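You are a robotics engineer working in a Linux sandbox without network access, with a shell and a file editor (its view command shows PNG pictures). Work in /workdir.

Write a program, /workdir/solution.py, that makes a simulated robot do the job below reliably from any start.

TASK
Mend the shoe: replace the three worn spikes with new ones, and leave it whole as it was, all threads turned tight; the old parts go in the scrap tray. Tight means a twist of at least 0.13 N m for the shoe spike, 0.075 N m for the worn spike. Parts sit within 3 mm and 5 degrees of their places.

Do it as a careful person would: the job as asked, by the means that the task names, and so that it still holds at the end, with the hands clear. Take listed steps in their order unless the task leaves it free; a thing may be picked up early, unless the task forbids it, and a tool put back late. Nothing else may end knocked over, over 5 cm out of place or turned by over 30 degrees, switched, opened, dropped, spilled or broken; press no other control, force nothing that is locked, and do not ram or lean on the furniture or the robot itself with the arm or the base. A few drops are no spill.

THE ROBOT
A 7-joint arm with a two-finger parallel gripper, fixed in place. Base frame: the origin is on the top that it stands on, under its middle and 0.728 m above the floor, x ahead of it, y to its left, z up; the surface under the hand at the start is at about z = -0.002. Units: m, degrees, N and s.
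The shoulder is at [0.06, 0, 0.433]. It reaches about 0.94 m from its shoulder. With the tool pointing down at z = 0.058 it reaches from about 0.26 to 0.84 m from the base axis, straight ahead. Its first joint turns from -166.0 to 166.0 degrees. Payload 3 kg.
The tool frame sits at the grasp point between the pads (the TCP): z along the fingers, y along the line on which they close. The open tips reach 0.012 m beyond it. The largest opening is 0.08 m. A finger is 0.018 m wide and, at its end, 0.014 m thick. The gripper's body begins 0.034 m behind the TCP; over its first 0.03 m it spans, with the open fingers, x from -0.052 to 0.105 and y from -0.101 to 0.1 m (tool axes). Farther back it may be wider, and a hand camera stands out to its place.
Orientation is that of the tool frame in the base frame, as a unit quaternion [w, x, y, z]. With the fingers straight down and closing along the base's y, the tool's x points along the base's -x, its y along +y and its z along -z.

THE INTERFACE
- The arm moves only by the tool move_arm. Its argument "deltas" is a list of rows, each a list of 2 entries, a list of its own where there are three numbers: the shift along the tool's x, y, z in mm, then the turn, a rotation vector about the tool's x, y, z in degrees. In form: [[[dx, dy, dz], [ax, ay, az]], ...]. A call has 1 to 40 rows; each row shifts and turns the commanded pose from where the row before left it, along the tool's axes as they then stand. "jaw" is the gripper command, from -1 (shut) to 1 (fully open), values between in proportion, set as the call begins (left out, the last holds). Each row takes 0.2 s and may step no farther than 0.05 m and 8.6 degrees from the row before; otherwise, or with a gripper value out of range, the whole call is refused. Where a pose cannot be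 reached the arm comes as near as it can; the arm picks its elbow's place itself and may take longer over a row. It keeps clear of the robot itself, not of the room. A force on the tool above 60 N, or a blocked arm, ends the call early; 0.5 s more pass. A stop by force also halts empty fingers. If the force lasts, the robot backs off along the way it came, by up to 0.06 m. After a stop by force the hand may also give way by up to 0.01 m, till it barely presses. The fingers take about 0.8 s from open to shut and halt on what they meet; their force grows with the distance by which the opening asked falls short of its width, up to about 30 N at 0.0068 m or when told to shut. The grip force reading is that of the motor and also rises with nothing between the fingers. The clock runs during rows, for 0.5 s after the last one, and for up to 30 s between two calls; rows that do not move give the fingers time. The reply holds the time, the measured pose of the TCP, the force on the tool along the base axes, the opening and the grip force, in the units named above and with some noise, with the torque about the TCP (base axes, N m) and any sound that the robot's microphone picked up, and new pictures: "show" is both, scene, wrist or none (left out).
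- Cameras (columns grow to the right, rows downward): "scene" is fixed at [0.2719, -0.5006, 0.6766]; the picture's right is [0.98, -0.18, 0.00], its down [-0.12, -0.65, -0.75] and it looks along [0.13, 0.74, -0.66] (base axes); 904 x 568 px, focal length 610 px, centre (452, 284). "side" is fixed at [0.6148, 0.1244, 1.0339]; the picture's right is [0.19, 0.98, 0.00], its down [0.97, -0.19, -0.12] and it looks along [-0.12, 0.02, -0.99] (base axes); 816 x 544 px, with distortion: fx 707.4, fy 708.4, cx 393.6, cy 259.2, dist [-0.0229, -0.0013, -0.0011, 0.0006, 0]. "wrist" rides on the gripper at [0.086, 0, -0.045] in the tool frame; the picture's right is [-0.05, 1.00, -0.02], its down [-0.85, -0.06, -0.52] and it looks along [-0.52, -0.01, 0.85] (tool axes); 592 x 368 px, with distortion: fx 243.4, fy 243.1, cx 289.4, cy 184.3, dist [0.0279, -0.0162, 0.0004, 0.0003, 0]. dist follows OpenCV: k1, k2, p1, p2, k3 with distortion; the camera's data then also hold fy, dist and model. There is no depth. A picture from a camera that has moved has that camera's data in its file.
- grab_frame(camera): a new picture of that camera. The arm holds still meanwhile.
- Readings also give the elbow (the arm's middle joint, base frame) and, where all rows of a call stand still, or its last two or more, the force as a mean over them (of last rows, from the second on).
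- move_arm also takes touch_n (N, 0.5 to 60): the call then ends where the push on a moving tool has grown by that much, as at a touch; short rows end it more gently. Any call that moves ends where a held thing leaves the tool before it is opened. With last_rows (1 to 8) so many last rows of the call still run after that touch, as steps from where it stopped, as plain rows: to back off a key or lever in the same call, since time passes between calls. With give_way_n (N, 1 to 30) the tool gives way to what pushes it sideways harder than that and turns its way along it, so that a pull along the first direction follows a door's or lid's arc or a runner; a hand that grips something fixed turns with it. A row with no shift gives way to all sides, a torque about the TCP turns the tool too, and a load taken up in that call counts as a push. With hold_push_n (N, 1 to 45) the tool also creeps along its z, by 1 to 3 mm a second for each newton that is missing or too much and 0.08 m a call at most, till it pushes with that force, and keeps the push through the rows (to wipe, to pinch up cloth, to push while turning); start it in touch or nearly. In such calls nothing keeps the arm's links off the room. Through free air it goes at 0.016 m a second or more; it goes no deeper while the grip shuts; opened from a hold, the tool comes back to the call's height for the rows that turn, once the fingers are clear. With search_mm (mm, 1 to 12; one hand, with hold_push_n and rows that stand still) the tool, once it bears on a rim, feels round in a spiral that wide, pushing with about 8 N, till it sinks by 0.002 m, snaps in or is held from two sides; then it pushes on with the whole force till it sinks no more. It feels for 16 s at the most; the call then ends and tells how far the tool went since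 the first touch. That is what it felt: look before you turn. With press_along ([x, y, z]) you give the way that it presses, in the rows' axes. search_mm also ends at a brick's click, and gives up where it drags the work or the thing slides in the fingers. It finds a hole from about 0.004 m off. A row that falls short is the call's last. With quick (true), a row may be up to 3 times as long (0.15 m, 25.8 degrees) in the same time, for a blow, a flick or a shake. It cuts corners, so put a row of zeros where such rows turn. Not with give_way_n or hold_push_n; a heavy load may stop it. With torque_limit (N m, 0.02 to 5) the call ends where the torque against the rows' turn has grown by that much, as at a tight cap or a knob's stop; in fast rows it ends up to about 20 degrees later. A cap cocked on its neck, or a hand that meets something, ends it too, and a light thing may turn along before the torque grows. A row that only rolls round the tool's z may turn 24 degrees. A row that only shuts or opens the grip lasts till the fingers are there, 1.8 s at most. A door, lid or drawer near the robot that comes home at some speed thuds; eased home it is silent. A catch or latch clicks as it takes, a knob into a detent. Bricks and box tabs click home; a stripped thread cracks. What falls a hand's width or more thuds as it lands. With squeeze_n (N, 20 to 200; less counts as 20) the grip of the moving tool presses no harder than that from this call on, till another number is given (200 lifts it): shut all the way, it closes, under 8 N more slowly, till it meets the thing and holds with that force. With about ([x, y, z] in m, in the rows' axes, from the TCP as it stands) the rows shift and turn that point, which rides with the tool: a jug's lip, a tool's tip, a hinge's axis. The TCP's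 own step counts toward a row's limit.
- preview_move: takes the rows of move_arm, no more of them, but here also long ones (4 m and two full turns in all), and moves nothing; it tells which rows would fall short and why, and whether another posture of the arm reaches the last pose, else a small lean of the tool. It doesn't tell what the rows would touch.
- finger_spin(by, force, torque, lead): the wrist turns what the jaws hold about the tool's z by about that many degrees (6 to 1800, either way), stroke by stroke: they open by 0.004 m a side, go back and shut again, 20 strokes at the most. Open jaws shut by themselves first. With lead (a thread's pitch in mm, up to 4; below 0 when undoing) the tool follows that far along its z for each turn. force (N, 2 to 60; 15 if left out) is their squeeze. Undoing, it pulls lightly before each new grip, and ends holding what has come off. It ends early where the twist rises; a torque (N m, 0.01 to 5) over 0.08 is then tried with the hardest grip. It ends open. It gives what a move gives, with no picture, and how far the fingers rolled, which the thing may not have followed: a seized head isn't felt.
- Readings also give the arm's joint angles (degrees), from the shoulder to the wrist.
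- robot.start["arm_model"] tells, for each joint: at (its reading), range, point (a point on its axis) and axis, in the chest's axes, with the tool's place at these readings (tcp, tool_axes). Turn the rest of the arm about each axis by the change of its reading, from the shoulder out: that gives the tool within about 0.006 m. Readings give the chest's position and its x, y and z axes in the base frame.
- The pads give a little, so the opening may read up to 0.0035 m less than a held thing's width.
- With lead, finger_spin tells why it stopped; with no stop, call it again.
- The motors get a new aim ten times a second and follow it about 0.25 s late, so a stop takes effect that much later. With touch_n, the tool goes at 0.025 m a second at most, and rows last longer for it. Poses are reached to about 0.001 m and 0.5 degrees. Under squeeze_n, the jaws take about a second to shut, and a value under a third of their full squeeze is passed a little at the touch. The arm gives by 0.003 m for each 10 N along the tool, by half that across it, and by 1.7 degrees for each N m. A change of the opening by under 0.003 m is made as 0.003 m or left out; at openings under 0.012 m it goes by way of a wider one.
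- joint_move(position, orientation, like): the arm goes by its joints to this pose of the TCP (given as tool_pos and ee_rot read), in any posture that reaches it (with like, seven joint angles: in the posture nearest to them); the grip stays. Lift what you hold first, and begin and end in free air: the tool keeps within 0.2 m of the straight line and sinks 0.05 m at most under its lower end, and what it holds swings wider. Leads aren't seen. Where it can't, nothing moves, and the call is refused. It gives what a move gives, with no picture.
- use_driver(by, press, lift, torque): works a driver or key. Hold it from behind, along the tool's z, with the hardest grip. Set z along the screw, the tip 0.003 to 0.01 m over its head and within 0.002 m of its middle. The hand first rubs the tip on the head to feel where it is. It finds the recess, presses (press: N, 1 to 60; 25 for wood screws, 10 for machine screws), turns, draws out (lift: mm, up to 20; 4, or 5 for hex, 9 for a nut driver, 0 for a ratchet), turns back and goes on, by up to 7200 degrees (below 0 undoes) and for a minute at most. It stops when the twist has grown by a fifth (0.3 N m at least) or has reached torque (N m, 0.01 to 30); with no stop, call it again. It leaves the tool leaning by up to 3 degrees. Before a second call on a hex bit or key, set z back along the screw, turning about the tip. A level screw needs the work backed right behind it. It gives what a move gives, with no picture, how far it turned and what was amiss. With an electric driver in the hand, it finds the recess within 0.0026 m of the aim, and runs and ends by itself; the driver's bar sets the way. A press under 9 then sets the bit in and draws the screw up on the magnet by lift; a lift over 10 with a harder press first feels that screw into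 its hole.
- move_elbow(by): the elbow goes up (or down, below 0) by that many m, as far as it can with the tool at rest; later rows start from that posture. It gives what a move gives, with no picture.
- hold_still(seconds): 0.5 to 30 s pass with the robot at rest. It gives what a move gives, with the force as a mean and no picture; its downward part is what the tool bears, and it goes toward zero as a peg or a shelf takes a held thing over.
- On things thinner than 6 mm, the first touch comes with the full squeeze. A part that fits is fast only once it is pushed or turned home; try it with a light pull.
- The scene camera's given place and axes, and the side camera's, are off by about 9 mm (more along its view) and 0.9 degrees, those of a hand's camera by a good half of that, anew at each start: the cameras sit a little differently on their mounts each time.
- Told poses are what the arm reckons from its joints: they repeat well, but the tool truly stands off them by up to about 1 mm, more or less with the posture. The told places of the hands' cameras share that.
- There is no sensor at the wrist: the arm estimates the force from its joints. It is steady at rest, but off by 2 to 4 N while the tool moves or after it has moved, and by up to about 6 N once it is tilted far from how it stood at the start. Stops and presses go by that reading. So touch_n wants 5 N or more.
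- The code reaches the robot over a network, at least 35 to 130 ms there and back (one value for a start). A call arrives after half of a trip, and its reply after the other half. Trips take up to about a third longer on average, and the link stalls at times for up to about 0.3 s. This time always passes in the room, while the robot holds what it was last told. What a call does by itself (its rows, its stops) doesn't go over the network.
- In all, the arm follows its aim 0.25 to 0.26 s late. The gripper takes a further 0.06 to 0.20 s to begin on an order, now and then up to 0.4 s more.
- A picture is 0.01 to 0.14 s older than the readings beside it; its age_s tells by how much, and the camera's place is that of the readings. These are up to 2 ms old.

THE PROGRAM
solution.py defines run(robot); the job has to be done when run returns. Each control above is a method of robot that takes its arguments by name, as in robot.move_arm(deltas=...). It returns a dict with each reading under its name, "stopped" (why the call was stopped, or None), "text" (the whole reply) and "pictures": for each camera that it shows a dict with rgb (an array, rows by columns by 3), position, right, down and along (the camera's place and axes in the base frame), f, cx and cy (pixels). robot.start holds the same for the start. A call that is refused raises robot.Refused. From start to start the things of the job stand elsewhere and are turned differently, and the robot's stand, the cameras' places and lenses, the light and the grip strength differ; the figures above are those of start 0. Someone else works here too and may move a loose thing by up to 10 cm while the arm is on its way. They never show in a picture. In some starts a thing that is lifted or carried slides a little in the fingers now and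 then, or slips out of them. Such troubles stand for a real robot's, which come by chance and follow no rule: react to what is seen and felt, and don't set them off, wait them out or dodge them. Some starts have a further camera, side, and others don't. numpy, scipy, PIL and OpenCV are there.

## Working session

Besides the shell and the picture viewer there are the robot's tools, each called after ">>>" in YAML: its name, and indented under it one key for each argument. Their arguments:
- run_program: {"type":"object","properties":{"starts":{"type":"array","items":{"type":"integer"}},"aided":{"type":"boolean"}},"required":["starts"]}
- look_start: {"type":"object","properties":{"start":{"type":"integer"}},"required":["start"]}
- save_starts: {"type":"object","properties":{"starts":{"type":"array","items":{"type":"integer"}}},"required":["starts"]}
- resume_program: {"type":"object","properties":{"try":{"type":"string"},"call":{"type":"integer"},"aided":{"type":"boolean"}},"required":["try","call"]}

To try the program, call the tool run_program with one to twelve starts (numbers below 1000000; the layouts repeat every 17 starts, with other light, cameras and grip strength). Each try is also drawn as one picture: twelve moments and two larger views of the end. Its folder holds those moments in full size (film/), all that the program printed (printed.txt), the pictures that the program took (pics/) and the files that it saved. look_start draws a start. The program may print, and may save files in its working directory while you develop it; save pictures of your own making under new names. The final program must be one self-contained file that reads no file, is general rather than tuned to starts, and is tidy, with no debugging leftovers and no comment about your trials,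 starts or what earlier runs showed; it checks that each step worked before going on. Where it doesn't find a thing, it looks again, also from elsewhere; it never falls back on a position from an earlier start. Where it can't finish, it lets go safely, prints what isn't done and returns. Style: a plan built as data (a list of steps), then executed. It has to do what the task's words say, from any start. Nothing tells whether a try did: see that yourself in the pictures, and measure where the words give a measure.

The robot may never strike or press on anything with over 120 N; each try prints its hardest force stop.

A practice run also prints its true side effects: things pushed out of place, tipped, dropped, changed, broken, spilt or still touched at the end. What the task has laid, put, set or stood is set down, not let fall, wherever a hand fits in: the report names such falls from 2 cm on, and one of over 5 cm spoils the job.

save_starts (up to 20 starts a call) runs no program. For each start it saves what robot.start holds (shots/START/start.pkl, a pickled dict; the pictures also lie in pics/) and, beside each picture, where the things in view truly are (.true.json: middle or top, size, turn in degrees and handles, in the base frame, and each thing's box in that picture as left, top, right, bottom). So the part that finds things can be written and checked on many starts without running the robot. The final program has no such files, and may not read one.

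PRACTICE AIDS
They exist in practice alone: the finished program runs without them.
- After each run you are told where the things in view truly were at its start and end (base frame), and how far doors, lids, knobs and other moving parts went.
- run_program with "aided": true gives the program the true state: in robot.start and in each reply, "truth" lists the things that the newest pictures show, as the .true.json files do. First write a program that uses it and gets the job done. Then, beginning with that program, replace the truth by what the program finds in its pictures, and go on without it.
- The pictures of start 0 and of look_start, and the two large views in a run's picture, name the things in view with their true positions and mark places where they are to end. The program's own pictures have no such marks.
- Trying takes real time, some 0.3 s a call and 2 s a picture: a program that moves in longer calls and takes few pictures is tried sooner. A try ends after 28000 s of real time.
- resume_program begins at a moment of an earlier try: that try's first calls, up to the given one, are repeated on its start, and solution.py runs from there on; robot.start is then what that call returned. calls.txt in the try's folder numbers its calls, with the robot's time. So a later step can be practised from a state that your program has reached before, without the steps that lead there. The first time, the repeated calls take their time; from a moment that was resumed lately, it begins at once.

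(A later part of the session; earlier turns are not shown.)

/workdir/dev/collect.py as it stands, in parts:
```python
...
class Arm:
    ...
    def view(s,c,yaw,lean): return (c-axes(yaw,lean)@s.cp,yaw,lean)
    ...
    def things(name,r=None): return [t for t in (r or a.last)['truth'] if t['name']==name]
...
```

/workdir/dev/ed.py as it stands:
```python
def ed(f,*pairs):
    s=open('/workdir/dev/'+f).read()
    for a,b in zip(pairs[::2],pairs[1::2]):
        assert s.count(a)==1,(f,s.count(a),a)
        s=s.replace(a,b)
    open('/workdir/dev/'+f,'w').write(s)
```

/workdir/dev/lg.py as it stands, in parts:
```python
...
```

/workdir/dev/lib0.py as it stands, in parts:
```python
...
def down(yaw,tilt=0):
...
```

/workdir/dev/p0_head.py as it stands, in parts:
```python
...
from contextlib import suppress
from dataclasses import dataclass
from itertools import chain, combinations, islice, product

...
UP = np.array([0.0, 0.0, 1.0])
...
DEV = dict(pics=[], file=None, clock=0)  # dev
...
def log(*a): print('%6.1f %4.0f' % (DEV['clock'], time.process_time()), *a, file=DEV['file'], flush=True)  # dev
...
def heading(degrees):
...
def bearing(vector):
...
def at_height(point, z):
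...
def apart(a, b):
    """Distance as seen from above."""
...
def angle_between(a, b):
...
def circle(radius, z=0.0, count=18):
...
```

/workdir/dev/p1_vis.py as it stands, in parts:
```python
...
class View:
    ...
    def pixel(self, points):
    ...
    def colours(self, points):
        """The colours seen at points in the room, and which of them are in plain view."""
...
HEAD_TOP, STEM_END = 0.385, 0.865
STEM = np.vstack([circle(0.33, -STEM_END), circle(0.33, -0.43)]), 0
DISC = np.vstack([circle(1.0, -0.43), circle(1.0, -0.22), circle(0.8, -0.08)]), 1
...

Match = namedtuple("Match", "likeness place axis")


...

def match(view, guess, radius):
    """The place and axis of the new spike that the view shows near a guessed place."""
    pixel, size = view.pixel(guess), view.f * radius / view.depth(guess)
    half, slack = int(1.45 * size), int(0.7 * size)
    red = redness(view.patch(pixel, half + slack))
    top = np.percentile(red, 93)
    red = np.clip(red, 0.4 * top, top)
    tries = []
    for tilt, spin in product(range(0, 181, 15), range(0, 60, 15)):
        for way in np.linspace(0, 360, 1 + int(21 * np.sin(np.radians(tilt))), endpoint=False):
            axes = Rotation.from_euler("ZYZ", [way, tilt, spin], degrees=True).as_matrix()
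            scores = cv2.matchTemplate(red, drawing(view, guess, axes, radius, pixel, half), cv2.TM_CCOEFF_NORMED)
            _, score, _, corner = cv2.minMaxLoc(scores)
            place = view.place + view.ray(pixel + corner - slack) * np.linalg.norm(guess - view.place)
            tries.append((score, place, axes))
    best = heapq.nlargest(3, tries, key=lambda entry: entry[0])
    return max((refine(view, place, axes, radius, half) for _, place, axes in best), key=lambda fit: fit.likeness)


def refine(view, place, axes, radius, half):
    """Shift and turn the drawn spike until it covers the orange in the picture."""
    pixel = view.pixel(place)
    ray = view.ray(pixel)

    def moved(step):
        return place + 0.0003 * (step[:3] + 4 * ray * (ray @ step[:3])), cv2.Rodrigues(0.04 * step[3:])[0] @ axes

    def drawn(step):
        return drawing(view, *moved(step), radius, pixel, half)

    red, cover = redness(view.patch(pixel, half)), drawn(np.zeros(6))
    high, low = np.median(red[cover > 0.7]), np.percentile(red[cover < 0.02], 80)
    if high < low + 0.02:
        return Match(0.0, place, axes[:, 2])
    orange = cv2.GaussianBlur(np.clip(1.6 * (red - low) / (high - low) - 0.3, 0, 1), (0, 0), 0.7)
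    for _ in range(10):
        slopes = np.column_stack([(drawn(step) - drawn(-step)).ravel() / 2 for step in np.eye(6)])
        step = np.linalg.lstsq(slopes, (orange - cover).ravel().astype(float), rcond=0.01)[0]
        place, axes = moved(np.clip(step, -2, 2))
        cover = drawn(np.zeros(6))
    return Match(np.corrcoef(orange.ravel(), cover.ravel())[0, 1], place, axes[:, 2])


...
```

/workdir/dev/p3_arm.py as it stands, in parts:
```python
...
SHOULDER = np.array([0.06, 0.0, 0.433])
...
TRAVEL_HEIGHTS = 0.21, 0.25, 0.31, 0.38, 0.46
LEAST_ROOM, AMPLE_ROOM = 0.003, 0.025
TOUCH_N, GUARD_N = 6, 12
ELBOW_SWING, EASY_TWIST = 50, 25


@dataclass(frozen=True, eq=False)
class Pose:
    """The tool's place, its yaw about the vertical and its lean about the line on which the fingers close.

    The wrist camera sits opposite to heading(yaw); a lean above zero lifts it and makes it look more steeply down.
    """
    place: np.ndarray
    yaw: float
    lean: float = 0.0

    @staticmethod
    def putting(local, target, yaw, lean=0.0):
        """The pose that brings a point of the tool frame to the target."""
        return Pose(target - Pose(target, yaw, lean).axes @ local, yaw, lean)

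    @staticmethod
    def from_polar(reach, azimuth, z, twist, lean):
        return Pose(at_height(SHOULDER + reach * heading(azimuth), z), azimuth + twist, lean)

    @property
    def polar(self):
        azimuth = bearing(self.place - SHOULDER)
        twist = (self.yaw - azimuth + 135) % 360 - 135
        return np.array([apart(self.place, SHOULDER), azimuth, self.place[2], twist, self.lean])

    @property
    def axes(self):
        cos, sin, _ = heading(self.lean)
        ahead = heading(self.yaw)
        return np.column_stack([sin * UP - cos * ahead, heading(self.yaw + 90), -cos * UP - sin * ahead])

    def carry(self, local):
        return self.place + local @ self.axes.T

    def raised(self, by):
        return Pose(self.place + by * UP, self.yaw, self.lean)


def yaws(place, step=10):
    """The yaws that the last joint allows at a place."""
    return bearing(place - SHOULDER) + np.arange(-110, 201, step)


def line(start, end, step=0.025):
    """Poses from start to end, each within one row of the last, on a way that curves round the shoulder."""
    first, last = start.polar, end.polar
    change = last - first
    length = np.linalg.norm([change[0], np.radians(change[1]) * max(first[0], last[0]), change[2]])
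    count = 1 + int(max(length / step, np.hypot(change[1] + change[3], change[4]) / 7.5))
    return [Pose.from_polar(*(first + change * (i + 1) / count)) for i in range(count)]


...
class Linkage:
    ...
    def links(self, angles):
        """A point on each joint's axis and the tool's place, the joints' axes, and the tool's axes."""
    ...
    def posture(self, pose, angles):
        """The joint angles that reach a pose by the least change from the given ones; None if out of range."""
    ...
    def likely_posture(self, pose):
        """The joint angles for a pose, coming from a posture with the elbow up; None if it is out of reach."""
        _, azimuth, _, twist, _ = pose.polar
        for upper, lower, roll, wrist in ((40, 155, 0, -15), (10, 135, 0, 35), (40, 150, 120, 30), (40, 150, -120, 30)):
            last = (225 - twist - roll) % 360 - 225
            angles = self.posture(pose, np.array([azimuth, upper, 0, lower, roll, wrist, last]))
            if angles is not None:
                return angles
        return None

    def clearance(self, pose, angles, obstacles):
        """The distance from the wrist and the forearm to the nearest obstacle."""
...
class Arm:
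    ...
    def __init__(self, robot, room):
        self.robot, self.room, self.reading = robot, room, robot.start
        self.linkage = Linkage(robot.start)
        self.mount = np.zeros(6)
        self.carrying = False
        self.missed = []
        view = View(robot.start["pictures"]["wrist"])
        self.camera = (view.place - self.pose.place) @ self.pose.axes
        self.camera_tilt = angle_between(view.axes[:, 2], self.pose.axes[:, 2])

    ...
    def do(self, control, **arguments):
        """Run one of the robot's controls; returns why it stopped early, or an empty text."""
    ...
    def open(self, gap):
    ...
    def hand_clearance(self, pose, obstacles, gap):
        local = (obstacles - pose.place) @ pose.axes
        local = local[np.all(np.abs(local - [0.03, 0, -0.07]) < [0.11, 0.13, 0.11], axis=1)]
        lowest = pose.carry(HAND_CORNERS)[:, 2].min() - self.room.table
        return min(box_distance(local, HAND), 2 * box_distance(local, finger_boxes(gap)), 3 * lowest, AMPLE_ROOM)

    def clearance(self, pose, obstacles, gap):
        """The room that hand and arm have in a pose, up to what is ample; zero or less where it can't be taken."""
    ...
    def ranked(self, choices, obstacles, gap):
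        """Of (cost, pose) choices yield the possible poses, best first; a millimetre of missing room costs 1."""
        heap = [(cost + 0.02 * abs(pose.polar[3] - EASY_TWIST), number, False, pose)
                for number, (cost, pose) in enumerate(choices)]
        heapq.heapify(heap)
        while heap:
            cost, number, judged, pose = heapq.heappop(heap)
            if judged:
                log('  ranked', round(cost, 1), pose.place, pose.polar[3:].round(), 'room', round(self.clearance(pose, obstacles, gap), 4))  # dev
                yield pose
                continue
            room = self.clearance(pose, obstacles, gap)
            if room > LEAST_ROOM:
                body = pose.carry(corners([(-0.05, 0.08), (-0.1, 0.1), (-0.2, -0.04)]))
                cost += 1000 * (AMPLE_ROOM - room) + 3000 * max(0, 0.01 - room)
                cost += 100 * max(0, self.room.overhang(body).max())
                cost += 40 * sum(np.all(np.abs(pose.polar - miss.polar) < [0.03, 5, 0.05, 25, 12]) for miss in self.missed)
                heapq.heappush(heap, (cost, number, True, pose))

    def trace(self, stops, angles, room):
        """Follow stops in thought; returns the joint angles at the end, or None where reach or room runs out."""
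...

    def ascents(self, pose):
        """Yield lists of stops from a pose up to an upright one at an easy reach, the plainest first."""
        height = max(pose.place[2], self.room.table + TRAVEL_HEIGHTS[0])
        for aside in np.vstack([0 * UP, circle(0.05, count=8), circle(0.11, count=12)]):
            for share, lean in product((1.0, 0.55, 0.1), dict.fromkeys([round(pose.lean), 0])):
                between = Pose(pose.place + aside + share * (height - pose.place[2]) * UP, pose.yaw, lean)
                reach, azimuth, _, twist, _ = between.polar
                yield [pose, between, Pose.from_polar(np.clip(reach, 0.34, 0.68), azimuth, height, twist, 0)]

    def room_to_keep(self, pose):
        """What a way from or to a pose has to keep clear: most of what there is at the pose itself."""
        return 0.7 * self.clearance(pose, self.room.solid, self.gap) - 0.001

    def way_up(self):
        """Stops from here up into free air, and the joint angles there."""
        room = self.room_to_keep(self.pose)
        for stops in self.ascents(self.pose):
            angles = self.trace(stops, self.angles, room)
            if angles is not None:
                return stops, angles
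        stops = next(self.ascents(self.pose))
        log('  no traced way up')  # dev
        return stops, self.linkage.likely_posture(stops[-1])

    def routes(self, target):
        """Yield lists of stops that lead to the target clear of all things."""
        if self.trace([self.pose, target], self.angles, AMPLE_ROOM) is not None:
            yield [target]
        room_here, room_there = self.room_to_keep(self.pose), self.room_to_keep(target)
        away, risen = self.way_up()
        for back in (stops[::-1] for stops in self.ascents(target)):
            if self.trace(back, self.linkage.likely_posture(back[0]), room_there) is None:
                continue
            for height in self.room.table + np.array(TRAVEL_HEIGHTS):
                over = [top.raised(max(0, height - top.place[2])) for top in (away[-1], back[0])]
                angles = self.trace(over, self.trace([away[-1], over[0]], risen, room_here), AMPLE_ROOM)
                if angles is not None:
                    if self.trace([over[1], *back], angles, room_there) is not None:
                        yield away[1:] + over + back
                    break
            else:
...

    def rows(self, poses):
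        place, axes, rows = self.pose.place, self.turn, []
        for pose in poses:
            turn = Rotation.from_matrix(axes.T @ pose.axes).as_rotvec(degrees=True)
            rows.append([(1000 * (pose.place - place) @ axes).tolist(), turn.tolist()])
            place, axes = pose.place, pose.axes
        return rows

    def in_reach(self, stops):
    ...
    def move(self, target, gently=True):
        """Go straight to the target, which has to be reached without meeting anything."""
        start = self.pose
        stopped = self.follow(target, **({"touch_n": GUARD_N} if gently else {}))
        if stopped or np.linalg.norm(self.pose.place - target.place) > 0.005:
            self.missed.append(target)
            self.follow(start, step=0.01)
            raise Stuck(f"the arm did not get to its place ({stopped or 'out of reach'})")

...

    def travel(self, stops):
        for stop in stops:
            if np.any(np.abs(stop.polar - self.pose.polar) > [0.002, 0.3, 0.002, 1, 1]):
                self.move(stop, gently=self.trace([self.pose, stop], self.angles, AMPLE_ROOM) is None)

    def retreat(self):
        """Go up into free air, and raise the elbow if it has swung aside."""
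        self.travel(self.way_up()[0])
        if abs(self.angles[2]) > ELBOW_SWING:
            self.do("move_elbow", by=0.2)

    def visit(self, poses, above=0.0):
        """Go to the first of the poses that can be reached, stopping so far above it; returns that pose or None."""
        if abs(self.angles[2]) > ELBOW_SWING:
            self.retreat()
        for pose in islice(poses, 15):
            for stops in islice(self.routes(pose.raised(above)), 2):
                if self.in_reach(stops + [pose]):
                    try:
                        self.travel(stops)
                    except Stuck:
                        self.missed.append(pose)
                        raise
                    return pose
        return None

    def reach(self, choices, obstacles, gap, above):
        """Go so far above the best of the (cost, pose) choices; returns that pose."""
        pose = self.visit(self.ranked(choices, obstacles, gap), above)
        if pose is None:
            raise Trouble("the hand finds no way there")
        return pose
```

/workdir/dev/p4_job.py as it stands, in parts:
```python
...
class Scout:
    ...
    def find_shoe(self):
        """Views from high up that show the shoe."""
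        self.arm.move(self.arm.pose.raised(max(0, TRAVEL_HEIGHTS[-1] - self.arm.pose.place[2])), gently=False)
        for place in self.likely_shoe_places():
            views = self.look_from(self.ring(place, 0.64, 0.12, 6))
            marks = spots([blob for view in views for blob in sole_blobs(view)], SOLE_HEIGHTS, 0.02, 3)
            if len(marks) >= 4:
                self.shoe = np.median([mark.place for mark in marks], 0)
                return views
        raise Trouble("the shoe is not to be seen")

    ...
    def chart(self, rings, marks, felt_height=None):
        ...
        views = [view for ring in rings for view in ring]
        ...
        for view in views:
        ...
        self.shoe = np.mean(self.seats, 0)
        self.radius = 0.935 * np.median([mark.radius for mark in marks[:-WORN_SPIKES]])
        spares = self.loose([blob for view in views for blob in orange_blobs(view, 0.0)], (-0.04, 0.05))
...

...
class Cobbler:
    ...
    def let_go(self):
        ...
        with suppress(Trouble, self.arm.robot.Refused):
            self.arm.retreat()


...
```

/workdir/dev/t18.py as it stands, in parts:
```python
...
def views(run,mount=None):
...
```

View /workdir/view/m.png

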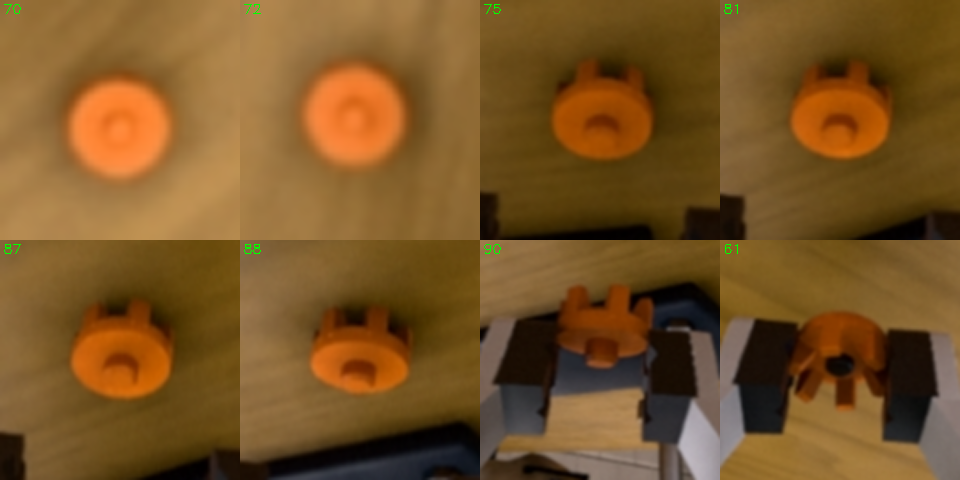

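```bash
cd /workdir/dev; python lg.py 013_start0 255 276; echo; python lg.py 013_start5 455 477; echo;  python lg.py 013_start2 235 282 all | cut -c1-230
```

```text
255.5 ! move_elbow {by: 0.2} [0.3293, 0.2079, 0.216] [41. 0.] 0.0302 [0.7, 3.0, 0.0] 0.02 [-8, -10, 51, 166, 22, 22, -56] out of reach, approached as far as the arm can: row 1
p27 261.5 ! move_elbow {by: 0.2} [0.335, 0.2013, 0.2166] [-29. 0.] 0.0302 [2.3, 1.7, 0.2] 0.01 [-8, -10, 50, 166, 20, 22, 15] out of reach, approached as far as the arm can: row 1
p28 265.0 find_spare [0.3279 0.1986 0.0075] [(array([0.3285, 0.1972, 0.0047]), 4), (array([0.3379, 0.1188, 0.0048]), 4)]
265.0 TRUE spare S [0.329, 0.197, 0.004] est-true [-0.4 0.3 -0.4] tilt 0 yaw -67.0 0.02
269.5 ranked 0.1 [0.3286 0.1973 0.0135] [20. 0.] room 0.025
p29 274.5 see 0.0 off [-4.4 -1. -5.1] in line [-4.3 -1. -5.2] axis [ 0.3423 -0.7963 0.4988]
274.5 TRUE match S [0.34, 0.256, 0.004] est-true [ 50.8 -24.1 -4.9] tilt 0 yaw -58.0 0.02
274.5 TRUE line S [0.34, 0.256, 0.004] est-true [ 50.9 -24.1 -5. ] tilt 0 yaw -58.0 0.02
274.5 TROUBLE start new spike 1 in its thread the new spike is not where it was expected
274.5 STEP start new spike 1 in its thread

p42 p43 p44 464.4 find_spare [0.429 0.2751 0.007 ] [(array([0.4131, 0.4303, 0.0054]), 5), (array([0.429 , 0.274 , 0.0048]), 5)]
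464.4 TRUE spare S [0.429, 0.274, 0.003] est-true [0.2 0.4 1. ] tilt 0 yaw 143.0 0.025
471.1 ranked 0.5 [0.4292 0.2744 0.0145] [50. 0.] room 0.025
p45 476.5 see 0.0 off [-4.7 7.7 -6.3] in line [-4.3 7.7 -6.6] axis [-0.0495 -0.8646 -0.5001]
476.5 TRUE match S [0.437, 0.176, 0.003] est-true [-102.4 21.2 -7.5] tilt 0 yaw 138.0 0.025
476.5 TRUE line S [0.437, 0.176, 0.003] est-true [-102. 21.2 -7.8] tilt 0 yaw 138.0 0.025
476.5 TROUBLE start new spike 2 in its thread the new spike is not where it was expected
476.5 STEP start new spike 2 in its thread

235.1 . {7, touch_n: 12} [0.407, -0.2191, 0.2058] [-65. -0.] 0.0315 [-0.6, -0.2, -1.1] 0.13 [-53, 5, 20, 154, -5, 21, 69]
238.9 . {16} [0.0825, -0.3392, 0.2082] [-100. 0.] 0.0315 [0.2, -1.5, 0.2] 0.09 [-78, -5, -9, 167, -2, 18, 101]
240.2 . {4} [0.0808, -0.3309, 0.208] [-100. 26.] 0.0315 [0.1, 1.8, -0.3] 0.0 [-72, -5, -19, 164, 56, 30, 43]
241.0 . {1} [0.0806, -0.3308, 0.2078] [-99. 25.] 0.0315 [0.3, 1.7, -0.2] 0.01 [-72, -5, -18, 164, 56, 29, 44]
p25 243.7 . {10} [0.0791, -0.3342, 0.208] [-28. 26.] 0.0315 [-1.3, 1.1, 0.6] 0.1 [-71, 4, -20, 151, 15, 51, 12]
244.4 . {1} [0.079, -0.3342, 0.208] [-28. 26.] 0.0315 [-1.8, 1.2, 0.8] 0.08 [-71, 4, -20, 151, 15, 51, 12]
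p26 247.1 . {10} [0.0834, -0.3372, 0.2079] [43. 27.] 0.0315 [-1.0, -0.3, 0.2] 0.03 [-64, 3, -16, 152, -20, 48, -21]
247.8 . {1} [0.0836, -0.3373, 0.208] [43. 27.] 0.0315 [-1.2, -0.1, 0.3] 0.03 [-64, 3, -16, 152, -20, 48, -20]
p27 250.5 . {10} [0.0882, -0.3338, 0.2078] [113. 27.] 0.0315 [3.1, -1.5, -1.9] -0.21 [-65, -5, -19, 165, -72, 28, -44]
251.3 . {1} [0.0878, -0.3341, 0.208] [113. 27.] 0.0315 [2.5, -1.5, -1.4] -0.22 [-65, -5, -19, 165, -72, 28, -44]
p28 251.3 find_spare [ 0.0836 -0.333 0.0058] [(array([ 0.0841, -0.3325, 0.0048]), 4), (array([ 0.276 , -0.5679, -0.0002]), 3)]
251.3 TRUE spare S [0.084, -0.332, 0.003] est-true [ 0. -0.5 0.3] tilt 0 yaw 27.0 0.021
256.0 . {1, jaw: -0.21} [0.0878, -0.3341, 0.2079] [113. 27.] 0.0315 [2.4, -1.6, -1.3] -0.22 [-65, -5, -19, 165, -72, 28, -44]
256.0 ranked 2.3 [ 0.084 -0.3325 0.0133] [140. 0.] room 0.025
258.1 . {7} [0.0831, -0.3325, 0.0432] [140. -0.] 0.0315 [-1.8, -1.9, -1.5] 0.06 [-88, 40, -11, 137, -118, -8, -32]
258.9 . {1} [0.084, -0.3321, 0.0434] [140. -0.] 0.0315 [-0.4, -0.4, -1.1] 0.08 [-88, 39, -10, 137, -118, -8, -32]
p29 258.9 see 0.963 off [-5.3 -0.1 4.5] in line [-0.1 0.2 -0.1] axis [ 0.0941 0.0128 -0.9955]
260.7 . {3} [0.084, -0.3332, 0.0287] [140. 0.] 0.0315 [-0.3, -0.6, -0.9] 0.06 [-90, 42, -8, 136, -118, -6, -32]
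261.4 . {1} [0.084, -0.3322, 0.0288] [140. 0.] 0.0315 [-0.1, -0.8, -0.2] 0.07 [-91, 42, -7, 136, -119, -5, -32]
262.6 . {1, touch_n: 12} [0.0839, -0.3325, 0.013] [140. -0.] 0.0315 [0.4, 1.2, -1.8] 0.1 [-96, 44, -3, 134, -121, -3, -31]
263.5 . {1, jaw: -1} [0.0837, -0.3322, 0.0127] [140. -0.] 0.0203 [-0.2, 1.1, -1.4] 0.12 [-96, 44, -3, 134, -121, -3, -31]
264.9 . {4} [0.0842, -0.3328, 0.043] [140. 0.] 0.0203 [1.2, 1.4, -1.8] -0.01 [-86, 40, -12, 138, -116, -8, -33]
265.6 . {1} [0.0845, -0.3328, 0.0428] [140. 0.] 0.0203 [1.3, 1.4, -1.7] -0.01 [-86, 40, -12, 138, -116, -8, -33]
p30 265.6 see 0.965 off [-1.4 -0.3 -0.4] in line [-0.5 -0.3 -0.9] axis [-0.0825 0.033 -0.996 ]
265.6 go_over 10 22 [25. 25. 25. 25. 25. 25. 25. 25. 25. 25. 25. 25. 25. 25. 25. 25. 25. 25. 25. 25. 25. 25. 25. 25. 25. 25. 25. 25. 25. 25. 25. 25.]
265.6 no traced way up
273.9 . {7, touch_n: 12} [0.0835, -0.3315, 0.2058] [140. -0.] 0.02 [1.9, 1.2, -1.7] 0.06 [-39, 25, -58, 140, -139, -33, -4]
274.8 . {1, touch_n: 12} [0.0851, -0.3399, 0.2063] [140. 0.] 0.02 [0.2, 0.2, -0.5] 0.08 [-42, 24, -53, 137, -143, -33, 2]
278.6 ! {14, touch_n: 12} [0.1494, -0.3816, 0.2039] [131. 0.] 0.02 [-0.2, 0.4, -2.1] -0.01 [-60, 24, -22, 125, -163, -33, 32] out of reach, approached as far as the arm can: row 5 (row 5: joint 5, 6 at its end (1 is at the shoulde
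280.8 . {8} [0.0859, -0.3406, 0.2071] [140. 1.] 0.02 [0.7, 0.3, -0.4] 0.01 [-56, 20, -36, 135, -158, -30, 16]
280.8 TROUBLE start new spike 1 in its thread the arm did not get to its place (out of reach)
280.8 STEP start new spike 1 in its thread
281.5 . {1} [0.0858, -0.3406, 0.207] [140. 0.] 0.02 [0.7, 0.3, -0.3] 0.01 [-56, 20, -36, 135, -158, -30, 16]
p31 281.5 see 0.949 off [-6.4 -0.3 3. ] in line [-0.2 -0.1 -0.4] axis [-0.0311 0.0007 -0.9995]
281.5 TRUE match S [0.086, -0.34, 0.198] est-true [-5.8 -0.6 3.9] tilt 1 yaw 27.0 0.021
281.5 TRUE line S [0.086, -0.34, 0.198] est-true [ 0.4 -0.3 0.5] tilt 1 yaw 27.0 0.021
281.5 go_over 10 22 [25. 25. 25. 25. 25. 25. 25. 25. 25. 25. 25. 25. 25. 25. 25. 25. 25. 25. 25. 25. 25. 25. 25. 25. 25. 25. 25. 25. 25. 25. 25. 25.]
281.5 TROUBLE start new spike 1 in its thread there is no room to turn the spike
281.5 STEP start new spike 1 in its thread
```

```bash
cd /workdir/dev; python lg.py 013_start13 715 790 | awk '{k=$2} k==p&&n++>2{next} k!=p{n=0} {p=k; print}' | cut -c1-220 | head -24; echo ...; python lg.py 013_start13 815 925 | cut -c1-220 | head -30
```

```text
722.8 ! finger_spin {lead: -3.0, by: -120.0, force: 30} [0.5033, 0.397, 0.1647] [110. -0.] 0.0222 [0.6, 1.6, 0.2] -0.25 [10, 38, 32, 115, -33, 36, -89] fingers rolled: -120.0 stopped: it has come off its thread and is st
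722.8 TRUE stroke W [0.504, 0.397, 0.154] est-true [-0.1 -0.8 -9.9] tilt 0 yaw 129.0 0.024
722.8 STEP lay W 3 in the scrap tray
p49 731.7 ! move_elbow {by: 0.2} [0.1384, 0.408, 0.239] [186. 0.] 0.0218 [-1.3, 0.4, 1.0] 0.0 [-15, 13, 90, 152, -26, 30, -167] out of reach, approached as far as the arm can: row 1
p50 737.4 ! move_elbow {by: 0.2} [0.1277, 0.4044, 0.2376] [114. -0.] 0.0218 [-0.1, -0.9, -2.3] -0.01 [-35, 3, 114, 154, -6, 27, -110] out of reach, approached as far as the arm can: row 1
p51 742.9 ! move_elbow {by: 0.2} [0.1221, 0.4131, 0.2376] [41. 0.] 0.0222 [1.0, 1.3, 1.0] 0.0 [-35, 0, 117, 153, -2, 27, -40] out of reach, approached as far as the arm can: row 1
p52 748.4 ! move_elbow {by: 0.2} [0.128, 0.4223, 0.2371] [-29. -0.] 0.0222 [0.7, -0.8, -0.7] -0.04 [-26, -4, 108, 151, 9, 27, 23] out of reach, approached as far as the arm can: row 1
p53 751.8 tray Tray(middle=array([ 0.1308, 0.4137, -0.0045]), half=(0.05853448063135147), turn=(22.341501658805036), shade=np.float32(-0.29364568))
762.0 ! move_elbow {by: 0.2} [0.1384, 0.4187, 0.2381] [-99. 0.] 0.0222 [-0.2, 0.2, -0.1] -0.04 [-55, -1, 135, 152, 2, 27, 97] out of reach, approached as far as the arm can: row 1
762.0 ranked 4.5 [0.1155 0.4401 0.0182] [40. 0.] room 0.0208
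762.0 ranked 4.8 [0.1155 0.4401 0.0182] [25. 0.] room 0.0202
762.0 ranked 6.0 [0.1308 0.4442 0.0182] [25. 0.] room 0.019
762.0 ranked 6.5 [0.1043 0.3984 0.0182] [115. 0.] room 0.0203
762.0 TROUBLE lay W 3 in the scrap tray the hand finds no way there
762.0 STEP lay W 3 in the scrap tray
...
p58 817.2 tray Tray(middle=array([ 0.1308, 0.4134, -0.0045]), half=(0.05857120081782341), turn=(22.281394154529192), shade=np.float32(-0.29509932))
824.3 ! move_elbow {by: 0.2} [0.1381, 0.4076, 0.2375] [186. 0.] 0.0218 [0.7, 0.0, -0.4] -0.09 [-30, 2, 109, 154, -3, 27, -183] out of reach, approached as far as the arm can: row 1
824.3 ranked 4.4 [0.1156 0.4399 0.0182] [40. 0.] room 0.0209
p59 834.4 ! {23, touch_n: 6} [0.1153, 0.4405, 0.0201] [40. -0.] 0.0218 [1.2, 1.2, -0.7] 0.02 [-57, -50, 153, 129, 80, 21, -98] stopped in row 14: TOUCH
836.2 TRUE set down W [0.116, 0.44, 0.009] est-true [-0.5 0.5 1.5] tilt 0 yaw 112.0 0.024
837.5 STEP start new spike 3 in its thread
840.7 ! move_elbow {by: 0.2} [0.1152, 0.4415, 0.206] [40. 0.] 0.0331 [1.3, -1.6, 0.3] -0.08 [-45, -14, 132, 147, 24, 26, -57] out of reach, approached as far as the arm can: row 1
p60 850.3 ! move_elbow {by: 0.2} [0.5531, 0.4498, 0.238] [-99. -0.] 0.0331 [2.0, -0.7, 1.4] -0.09 [-119, -36, 159, 99, 16, 48, 89] out of reach, approached as far as the arm can: row 1
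851.2 ! move_elbow {by: 0.2} [0.5529, 0.4497, 0.2373] [-99. -0.] 0.0331 [1.9, -0.8, 1.4] -0.1 [-119, -36, 159, 99, 16, 48, 89] out of reach, approached as far as the arm can: row 1
852.1 ! move_elbow {by: 0.2} [0.5529, 0.4497, 0.2373] [-99. -0.] 0.0331 [1.9, -0.7, 1.4] -0.1 [-119, -36, 159, 99, 16, 48, 89] out of reach, approached as far as the arm can: row 1
853.0 ! move_elbow {by: 0.2} [0.5529, 0.4497, 0.2373] [-99. -0.] 0.0331 [1.9, -0.7, 1.4] -0.1 [-119, -36, 159, 99, 16, 48, 89] out of reach, approached as far as the arm can: row 1
853.0 find_spare [0.6538 0.5525 0.0062] []
854.0 ! move_elbow {by: 0.2} [0.5529, 0.4497, 0.2373] [-99. -0.] 0.0331 [1.9, -0.7, 1.4] -0.09 [-119, -36, 159, 99, 16, 48, 89] out of reach, approached as far as the arm can: row 1
p61 861.1 ! move_elbow {by: 0.2} [0.406, 0.4992, 0.4312] [-108. 0.] 0.0331 [1.8, -2.0, 0.8] -0.06 [-82, -14, 134, 105, 11, 65, 100] out of reach, approached as far as the arm can: row 1
p62 866.1 ! move_elbow {by: 0.2} [0.3721, 0.4533, 0.4298] [-67. 0.] 0.0331 [1.1, -1.7, 1.9] 0.02 [-78, -1, 133, 118, 1, 62, 67] out of reach, approached as far as the arm can: row 1
p63 871.0 ! move_elbow {by: 0.2} [0.3756, 0.3945, 0.4309] [-22. 0.] 0.0331 [0.9, -0.6, -0.2] -0.04 [-85, 10, 138, 127, -8, 61, 28] out of reach, approached as far as the arm can: row 1
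p64 875.8 ! move_elbow {by: 0.2} [0.4158, 0.3529, 0.4294] [25. 0.] 0.0331 [0.3, 0.1, -0.3] 0.02 [-86, 11, 133, 127, -10, 61, -18] out of reach, approached as far as the arm can: row 1
p65 880.7 ! move_elbow {by: 0.2} [0.4742, 0.349, 0.4304] [70. 0.] 0.0331 [-0.3, -0.3, 1.3] 0.09 [-83, 2, 123, 120, -2, 61, -69] out of reach, approached as far as the arm can: row 1
p66 885.6 ! move_elbow {by: 0.2} [0.5204, 0.3807, 0.4304] [112. 0.] 0.0331 [-0.3, -0.7, 0.3] -0.07 [-94, -12, 131, 108, 10, 64, -119] out of reach, approached as far as the arm can: row 1
p67 890.8 ! move_elbow {by: 0.2} [0.5359, 0.4383, 0.4306] [150. 0.] 0.0331 [0.2, -0.2, 0.1] 0.19 [-118, -19, 157, 95, 8, 68, -154] out of reach, approached as far as the arm can: row 1
892.1 ! move_elbow {by: 0.2} [0.5357, 0.4385, 0.4305] [150. 0.] 0.0331 [0.2, -0.3, 0.1] 0.19 [-118, -19, 157, 95, 8, 68, -154] out of reach, approached as far as the arm can: row 1
895.1 ! move_elbow {by: 0.2} [0.5357, 0.4385, 0.4305] [150. 0.] 0.0331 [0.2, -0.3, 0.1] 0.2 [-118, -19, 157, 95, 8, 68, -154] out of reach, approached as far as the arm can: row 1
p68 900.4 ! move_elbow {by: 0.2} [0.5346, 0.4443, 0.2377] [113. 0.] 0.0331 [0.0, 0.2, 0.1] -0.08 [-110, -36, 150, 103, 23, 48, -128] out of reach, approached as far as the arm can: row 1
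p69 906.4 ! move_elbow {by: 0.2} [0.5363, 0.4556, 0.2378] [42. -0.] 0.0331 [-1.3, 0.4, -1.2] -0.08 [-116, -35, 158, 102, 17, 47, -52] out of reach, approached as far as the arm can: row 1
p70 912.6 ! move_elbow {by: 0.2} [0.5469, 0.4578, 0.2374] [-29. -0.] 0.0331 [1.0, 0.1, -1.3] -0.01 [-119, -36, 160, 99, 16, 47, 20] out of reach, approached as far as the arm can: row 1
p71 916.0 find_spare [0.6541 0.5529 0.0051] [(array([0.6538, 0.5532, 0.0062]), 4)]
916.0 TRUE spare S [0.654, 0.554, 0.004] est-true [ 0.1 -0.5 0.1] tilt 0 yaw 105.0 0.024
922.1 ! move_elbow {by: 0.2} [0.5522, 0.4495, 0.2378] [-99. 0.] 0.0331 [0.8, -0.4, 0.0] 0.04 [-123, -35, 163, 100, 13, 47, 92] out of reach, approached as far as the arm can: row 1
922.1 TROUBLE start new spike 3 in its thread the hand finds no way there
922.1 STEP start new spike 3 in its thread
```

```bash
cd /workdir/dev; cp p3_arm.py old/p3_arm_v2.py; cp p4_job.py old/p4_job_v2.py
python - <<'E'
from ed import ed
s=open('p3_arm.py').read()
a=s.index('@dataclass(frozen=True, eq=False)'); b=s.index('def yaws(')
s=s[:a]+'''@dataclass(frozen=True, eq=False)
class Pose:
    """The tool's place, its yaw, its lean about the line on which the fingers close, and that line's slope (roll).

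    The wrist camera sits opposite to heading(yaw); a lean above zero lifts it and makes it look more steeply down.
    """
    place: np.ndarray
    yaw: float
    lean: float = 0.0
    roll: float = 0.0

    @staticmethod
    def of(place, axes):
        lean, roll = bearing([-axes[2, 2], axes[2, 0]]), 90 - angle_between(axes[:, 1], UP)
        return Pose(np.array(place), bearing(axes[:, 1]) - 90, lean, roll)

    @staticmethod
    def putting(local, target, *angles):
        """The pose that brings a point of the tool frame to the target."""
        return Pose(target - Pose(target, *angles).axes @ local, *angles)

    @staticmethod
    def from_polar(reach, azimuth, z, twist, *tilts):
        return Pose(at_height(SHOULDER + reach * heading(azimuth), z), azimuth + twist, *tilts)

    @cached_property
    def polar(self):
        azimuth = bearing(self.place - SHOULDER)
        twist = (self.yaw - azimuth + 135) % 360 - 135
        return np.array([apart(self.place, SHOULDER), azimuth, self.place[2], twist, self.lean, self.roll])

    @cached_property
    def axes(self):
        return Rotation.from_euler("ZXY", [self.yaw, self.roll, 180 + self.lean], degrees=True).as_matrix()

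    def carry(self, local):
        return self.place + local @ self.axes.T

    def local(self, points):
        return (points - self.place) @ self.axes

    def shifted(self, by):
        return replace(self, place=self.place + by)

    def raised(self, by):
        return self.shifted(by * UP)

    def at_least(self, height):
        return self.raised(max(0.0, height - self.place[2]))

    def is_near(self, other, distance, angle):
        return np.linalg.norm(self.place - other.place) < distance and np.abs(self.polar - other.polar)[3:].max() < angle


'''+s[b:]
a=s.index('    def ascents(self'); b=s.index('    def rows(self')
s=s[:a]+'''    def ascents(self, pose):
        """Yield lists of stops from a pose up into free air, the plainest first."""
        height = max(pose.place[2], self.room.table + TRAVEL_HEIGHTS[0])
        if height < pose.place[2] + 0.01 and self.clearance(pose, self.room.solid, self.gap) >= AMPLE_ROOM:
            yield [pose]
        for aside in np.vstack([0 * UP, circle(0.05, count=8), circle(0.11, count=12)]):
            for share, tilts in product((1.0, 0.55, 0.1), dict.fromkeys([(round(pose.lean), round(pose.roll)), (0, 0)])):
                between = Pose(pose.place + aside + share * (height - pose.place[2]) * UP, pose.yaw, *tilts)
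                reach, azimuth, _, twist = between.polar[:4]
                yield [pose, between, Pose.from_polar(np.clip(reach, 0.34, 0.68), azimuth, height, twist)]

    def room_to_keep(self, pose):
        """What a way from or to a pose has to keep clear: most of what there is at the pose itself."""
        return 0.7 * self.clearance(pose, self.room.solid, self.gap) - 0.001

    def way_up(self):
        room = self.room_to_keep(self.pose)
        clear = (stops for stops in self.ascents(self.pose) if self.trace(stops, self.angles, room) is not None)
        return next(chain(clear, self.ascents(self.pose)))

    def way_down(self, target):
        room = self.room_to_keep(target)
        for stops in self.ascents(target):
            if self.trace(stops[::-1], self.linkage.likely_posture(stops[-1]), room) is not None:
                return stops[::-1]
        return None

    def is_straight_ahead(self, target):
        """Whether the straight way to the target is clear and leaves the arm in about its usual posture."""
        angles, usual = self.trace([self.pose, target], self.angles, AMPLE_ROOM), self.linkage.likely_posture(target)
        return angles is not None and usual is not None and np.abs(angles - usual).max() < 25

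    def can_swing(self, first, last):
        """Whether the joints can turn evenly from the first angles to the last, clear of all things."""
        for angles in np.linspace(first, last, 25):
            points, _, axes = self.linkage.links(angles)
            pose, solid = Pose.of(points[7], axes), self.room.solid
            if min(self.hand_clearance(pose, solid, self.gap), self.linkage.clearance(pose, angles, solid)) < AMPLE_ROOM:
                return False
        return True

'''+s[b:]
a=s.index('    def travel(self'); b=s.index('    def reach(self')
s=s[:a]+'''    def travel(self, stops):
        for stop in stops:
            if not stop.is_near(self.pose, 0.003, 1):
                self.move(stop, gently=self.trace([self.pose, stop], self.angles, AMPLE_ROOM) is None)

    def cross(self, target):
        """Go up, then over to a pose in free air, arriving in the usual posture; tells whether there was a way."""
        self.travel(self.way_up())
        for height in self.room.table + np.array(TRAVEL_HEIGHTS):
            start, end = self.pose.at_least(height - 0.01), target.at_least(height - 0.01)
            first = self.angles if start.is_near(self.pose, 0.003, 1) else self.trace([self.pose, start], self.angles, 0)
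            last = self.linkage.likely_posture(end)
            if first is not None and last is not None and self.can_swing(first, last):
                self.travel([start])
                orientation = np.roll(Rotation.from_matrix(end.axes).as_quat(), 1).tolist()
                with suppress(self.robot.Refused):
                    self.do("joint_move", position=end.place.tolist(), orientation=orientation, like=last.tolist())
                    self.travel([target])
                    return True
                log('  joint_move refused', end.polar, last.round())  # dev
        log('  no crossing', target.polar)  # dev
        return False

    def visit(self, poses, above=0.0):
        """Go to the first of the poses that can be reached, stopping so far above it; returns that pose or None."""
        for pose in islice(poses, 15):
            self.aim, stops = pose, [pose.raised(above)]
            if not self.is_straight_ahead(stops[0]):
                stops = self.way_down(stops[0])
                if stops is None or not self.cross(stops[0]):
                    continue
            if self.in_reach(stops + [pose]):
                self.travel(stops)
                return pose
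        return None

'''+s[b:]
open('p3_arm.py','w').write(s)
ed('p3_arm.py',
"np.hypot(change[1] + change[3], change[4]) / 7.5","(abs(change[5]) + np.hypot(change[1] + change[3], change[4])) / 7.5",
'''        _, azimuth, _, twist, _ = pose.polar
        for upper, lower, roll, wrist in ((40, 155, 0, -15), (10, 135, 0, 35), (40, 150, 120, 30), (40, 150, -120, 30)):
''','''        _, azimuth, z, twist = pose.polar[:4]
        seeds = (40, 155, 0, -15), (10, 135, 0, 35), (40, 150, 120, 30), (40, 150, -120, 30)
        for upper, lower, roll, wrist in seeds[1:] if z > 0.12 else seeds:
''',
'''    @property
    def turn(self):
        return Rotation.from_quat(np.roll(self.reading["ee_rot"], -1)).as_matrix()

    @property
    def pose(self):
        turn = self.turn
        return Pose(np.array(self.reading["tool_pos"]), bearing(turn[:, 1]) - 90, bearing([-turn[2, 2], turn[2, 0]]))
''','''    @property
    def pose(self):
        return Pose.of(self.reading["tool_pos"], Rotation.from_quat(np.roll(self.reading["ee_rot"], -1)).as_matrix())
''',
"self.pose.place, self.turn, []","self.pose.place, self.pose.axes, []",
"        self.missed = []\n","        self.aim, self.missed = self.pose, []\n",
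"self.missed.append(target)","self.missed.append(self.aim)",
"sum(np.all(np.abs(pose.polar - miss.polar) < [0.03, 5, 0.05, 25, 12]) for miss in self.missed)","sum(pose.is_near(miss, 0.02, 15) for miss in self.missed)",
"ELBOW_SWING, EASY_TWIST = 50, 25","EASY_TWIST = 25",
"(view.place - self.pose.place) @ self.pose.axes","self.pose.local(view.place)",
"(obstacles - pose.place) @ pose.axes","pose.local(obstacles)")
ed('p0_head.py',"from dataclasses import dataclass\n","from dataclasses import dataclass, replace\nfrom functools import cached_property\n")
ed('p1_vis.py',"circle(0.33, -0.43)]), 0","circle(0.33, -0.43)]), 1")
ed('p4_job.py',"self.arm.retreat()","self.arm.travel(self.arm.way_up())",
"self.arm.pose.raised(max(0, TRAVEL_HEIGHTS[-1] - self.arm.pose.place[2]))","self.arm.pose.at_least(TRAVEL_HEIGHTS[-1])",
"0.935 * np.median","0.9 * np.median")
E
cat > t20.py <<'E'
# match accuracy on all 'see' pictures
from t18 import *
import re,sys
rows=[]
for run in sys.argv[1:]:
    V,R=views(run); L=open(glob.glob(f'/workdir/runs/{run}/log.txt')[-1]).read().split('\n')
    gap=[float(re.search(r'\] (0\.0\d+) \[',l).group(1)) for l in L if 'come off its' in l][0]; r=(gap+0.0017)/2
    for a,b in zip(L,L[1:]):
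        if 'picture' in a and ' see ' in b:
            i=int(a.split()[-1]); v=V[i]; held=v.last['grip_force']>10
            g=v.pose.carry(0.008*UP)-(0 if held else 0.03)*UP
            T=[t for t in v.truth or [] if t['name']=='shoe spike' and np.linalg.norm(t['centre']-g)<0.02]
            f=match(v,g,r); tilt=angle_between(f.axis,UP)
            if T and T[0]['tilt']<8: rows.append([held,f.likeness,*((f.place-T[0]['centre']-0.24*r*UP)@v.pose.axes*1000),tilt])
            if not T or T[0]['tilt']>=8 or tilt>8: print(run,i,held,round(f.likeness,3),'tilt',round(tilt),[(t['tilt'],((f.place-t['centre']-0.24*r*f.axis)@v.pose.axes*1000).round(1)) for t in T])
    A=np.array(rows); rows=[]
    for h in (0,1): print(run,round(r/R['radius'],3),h,(A[:,0]==h).sum(),A[A[:,0]==h,1:].mean(0).round(2),A[A[:,0]==h,1:].std(0).round(2))
E
python t20.py 013_start7 013_start0 013_start4 013_start5 013_start13
```

```text
013_start7 75 False 0.996 tilt 174 []
013_start7 81 False 0.995 tilt 172 []
013_start7 87 False 0.996 tilt 171 []
013_start7 88 False 0.989 tilt 172 []
013_start7 89 False 0.989 tilt 172 []
013_start7 90 True 0.977 tilt 176 [(179, array([-1.6,  0.4,  2.8]))]
013_start7 104 False 0.983 tilt 152 [(90, array([-0.7,  0.3,  3.6]))]
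013_start7 105 False 0.987 tilt 83 [(90, array([-1.7,  0.4,  5.8]))]
013_start7 0.971 0 9 [ 0.98 -0.19  0.07  1.4   3.46] [0.01 1.78 0.71 1.79 0.95]
013_start7 0.971 1 5 [ 0.97 -1.35 -0.27  1.89  2.39] [0.01 0.88 0.56 0.48 1.06]
013_start0 29 False 0.0 tilt 30 []
013_start0 72 False 0.974 tilt 93 [(0, array([ 3.1,  0.1, -2.3]))]
013_start0 0.985 0 10 [ 0.98 -1.3  -0.05  0.89 12.92] [ 0.    1.62  0.3   1.22 26.54]
013_start0 0.985 1 6 [ 0.96 -2.65 -0.34  0.98  1.99] [0.02 0.82 0.28 0.28 1.09]
013_start4 30 False 0.977 tilt 3 []
013_start4 31 True 0.953 tilt 1 []
013_start4 1.011 0 9 [ 0.98 -0.55  0.16 -0.06  2.82] [0.01 1.31 0.3  1.12 0.5 ]
013_start4 1.011 1 5 [ 0.98 -0.87 -0.26  0.45  3.76] [0.   0.72 0.3  0.71 2.06]
013_start5 30 False 0.877 tilt 10 [(0, array([-3.8,  0.2,  4. ]))]
013_start5 45 False 0.0 tilt 75 []
013_start5 71 False 0.9 tilt 8 [(0, array([-5. , -0.6,  4.5]))]
013_start5 0.983 0 10 [ 0.96 -2.48 -0.24  1.98  4.96] [0.04 2.36 0.28 2.19 2.46]
013_start5 0.983 1 6 [ 0.95 -3.15 -0.1   1.44  3.24] [0.03 0.82 0.37 0.64 1.11]
013_start13 123 False 0.0 tilt 30 []
013_start13 0.973 0 9 [ 0.98 -0.13  0.24  0.07  2.51] [0.   1.28 0.39 1.03 1.06]
013_start13 0.973 1 5 [ 0.95 -1.29  0.47  1.13  2.43] [0.04 1.43 0.93 0.77 1.69]
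```

```bash
cd /workdir/dev; python - <<'E'
from ed import ed
ed('p1_vis.py','''Match = namedtuple("Match", "likeness place axis")
''','''
class Match(namedtuple("Match", "likeness place axes")):
    @property
    def axis(self):
        return self.axes[:, 2]
''',
'''    best = heapq.nlargest(3, tries, key=lambda entry: entry[0])
    return max((refine(view, place, axes, radius, half) for _, place, axes in best), key=lambda fit: fit.likeness)
''','''    best = max((refine(view, fit.place, fit.axes, radius, half) for fit in heapq.nlargest(3, tries, key=merit)), key=merit)
    ray = view.ray(view.pixel(best.place))
    same_outline = (best.axes - 2 * np.outer(ray, ray @ best.axes)) * [1, -1, 1]
    twin = refine(view, best.place, same_outline, radius, half)
    DEV['twins'] = [(round(f.likeness, 3), round(angle_between(f.axis, UP))) for f in (best, twin)]  # dev
    return max(best, twin, key=merit)
''',"tries.append((score, place, axes))","tries.append(Match(score, place, axes))",
"Match(0.0, place, axes[:, 2])","Match(0.0, place, axes)","[0, 1], place, axes[:, 2])","[0, 1], place, axes)",
'''def match(view, guess, radius):
    """The place and axis of the new spike that the view shows near a guessed place."""
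''','''def match(view, guess, radius, oddness):
    """The new spike that the view shows near a guessed place; oddness gives the degrees by which an axis surprises."""
    def merit(fit):
        return fit.likeness - 0.0003 * np.clip(oddness(fit.axis), 10, 40)

''')
ed('t20.py',"f=match(v,g,r); tilt=angle_between(f.axis,UP)","f=match(v,g,r,lambda a:0); tilt=angle_between(f.axis,UP); tw=sorted(DEV['twins'],reverse=True)\n            if tw[0][0]-tw[1][0]<0.008 or tilt>20: print('  twins',i,held,[(float(a),b) for a,b in tw])","gap+0.0017","gap+0.0013","            if not T or T[0]['tilt']>=8 or tilt>8: print","            if 0: print")
E
python t20.py 013_start7 013_start0 013_start4 013_start5 013_start13
```

```text
  twins 75 False [(0.996, 173), (0.94, 81)]
  twins 81 False [(0.995, 172), (0.942, 77)]
  twins 87 False [(0.996, 171), (0.942, 75)]
  twins 88 False [(0.989, 172), (0.937, 109)]
  twins 89 False [(0.989, 172), (0.936, 109)]
  twins 90 True [(0.978, 176), (0.947, 143)]
  twins 104 False [(0.983, 152), (0.972, 85)]
  twins 105 False [(0.987, 83), (0.966, 156)]
  twins 107 False [(0.973, 3), (0.97, 100)]
  twins 108 False [(0.976, 5), (0.969, 99)]
013_start7 0.955 0 9 [ 0.98  1.14  0.08 -0.05  3.39] [0.01 1.77 0.71 1.78 0.9 ]
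013_start7 0.955 1 5 [ 0.97  0.01 -0.26  0.92  2.41] [0.01 0.87 0.56 0.47 1.04]
  twins 29 False [(0.0, 72), (0.0, 30)]
  twins 51 False [(0.976, 5), (0.969, 92)]
  twins 71 False [(0.976, 4), (0.972, 92)]
  twins 72 False [(0.974, 93), (0.974, 4)]
013_start0 0.966 0 10 [ 0.98  0.41 -0.05 -0.84  4.09] [0.   1.68 0.3  1.33 0.52]
013_start0 0.966 1 6 [ 0.96 -1.02 -0.33 -0.01  1.95] [0.02 0.75 0.27 0.29 1.08]
013_start4 0.994 0 9 [ 0.98  0.82  0.13 -1.43  2.82] [0.   1.25 0.29 1.09 0.47]
013_start4 0.994 1 5 [ 0.98  0.52 -0.29 -0.44  3.77] [0.   0.7  0.3  0.69 2.05]
  twins 45 False [(0.0, 86), (0.0, 75)]
013_start5 0.968 0 10 [ 0.96 -0.94 -0.23  0.65  4.95] [0.04 2.3  0.28 2.15 2.39]
013_start5 0.968 1 6 [ 0.95 -1.6  -0.09  0.6   3.21] [0.03 0.81 0.38 0.64 1.1 ]
  twins 123 False [(0.0, 43), (0.0, 30)]
013_start13 0.957 0 9 [ 0.98  1.3   0.17 -1.28  2.5 ] [0.   1.29 0.39 1.03 0.98]
013_start13 0.957 1 5 [0.95 0.07 0.4  0.33 2.47] [0.04 1.47 0.92 0.77 1.69]
```

```bash
cd /workdir/dev; python - <<'E'
from ed import ed
ed('p1_vis.py','''def match(view, guess, radius, oddness):
    """The new spike that the view shows near a guessed place; oddness gives the degrees by which an axis surprises."""
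    def merit(fit):
        return fit.likeness - 0.0003 * np.clip(oddness(fit.axis), 10, 40)

''','''def match(view, guess, radius):
    """The place and axes of the new spike that the view shows near a guessed place."""
''')
s=open('p1_vis.py').read()
a=s.index("    best = max((refine("); b=s.index("def refine(")
s=s[:a]+'''    rough = heapq.nlargest(3, tries, key=lambda fit: fit.likeness)
    best = max((refine(view, fit.place, fit.axes, radius, half) for fit in rough), key=lambda fit: fit.likeness)
    # A spike has the same outline when mirrored in depth; only from the side of its lugs is the dark button seen.
    ray = view.ray(view.pixel(best.place))
    twin = refine(view, best.place, (best.axes - 2 * np.outer(ray, ray @ best.axes)) * [1, -1, 1], radius, half)
    front, back = sorted([best, twin], key=lambda fit: fit.axis @ ray)
    middle, disc = (view.colours(front.place + radius * points @ front.axes.T)[0][:, 0]
                    for points in (circle(0.12, 0.1), circle(0.6, -0.1)))
    DEV['twins'] = [(round(f.likeness, 3), round(angle_between(f.axis, UP))) for f in (front, back)], middle.min() / np.median(disc)  # dev
    return front if middle.min() < 0.55 * np.median(disc) else back


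'''+s[b:]
open('p1_vis.py','w').write(s)
s=open('t20.py').read()
s=s.replace("match(v,g,r,lambda a:0)","match(v,g,r)").replace("tw=sorted(DEV['twins'],reverse=True)","tw,dk=DEV['twins']").replace("tw[0][0]-tw[1][0]<0.008 or tilt>20: print('  twins',","dk>0.3 or tilt>20: print('  twins',round(dk,2),").replace("    for h in (0,1): print","    for h in (): print")
open('t20.py','w').write(s)
E
python t20.py 013_start7 013_start0 013_start4 013_start5 013_start13
```

```text
  twins 1.01 75 False [(0.94, 81), (0.996, 173)]
  twins 0.98 81 False [(0.942, 77), (0.995, 172)]
  twins 0.94 87 False [(0.942, 75), (0.996, 171)]
  twins 1.01 88 False [(0.937, 109), (0.989, 172)]
  twins 1.0 89 False [(0.936, 109), (0.989, 172)]
  twins 0.73 90 True [(0.947, 143), (0.978, 176)]
  twins 0.16 104 False [(0.972, 85), (0.983, 152)]
  twins 0.12 105 False [(0.987, 83), (0.966, 156)]
  twins 0.98 29 False [(0.0, 30), (0.0, 72)]
  twins 0.52 34 True [(0.95, 2), (0.901, 63)]
  twins 0.4 67 False [(0.975, 5), (0.939, 95)]
  twins 0.57 68 True [(0.935, 2), (0.886, 61)]
  twins 0.44 31 True [(0.952, 1), (0.902, 78)]
  twins 0.47 31 True [(0.968, 2), (0.905, 55)]
  twins 0.9 45 False [(0.0, 75), (0.0, 86)]
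  twins 0.66 32 True [(0.91, 3), (0.855, 62)]
  twins 0.57 47 True [(0.899, 6), (0.833, 56)]
  twins 0.35 48 False [(0.981, 1), (0.932, 89)]
  twins 1.03 123 False [(0.0, 30), (0.0, 43)]
  twins 0.31 137 False [(0.982, 3), (0.943, 52)]
  twins 0.32 151 False [(0.986, 3), (0.941, 90)]
  twins 0.4 152 False [(0.978, 1), (0.925, 88)]
  twins 0.46 153 False [(0.985, 2), (0.938, 89)]
```

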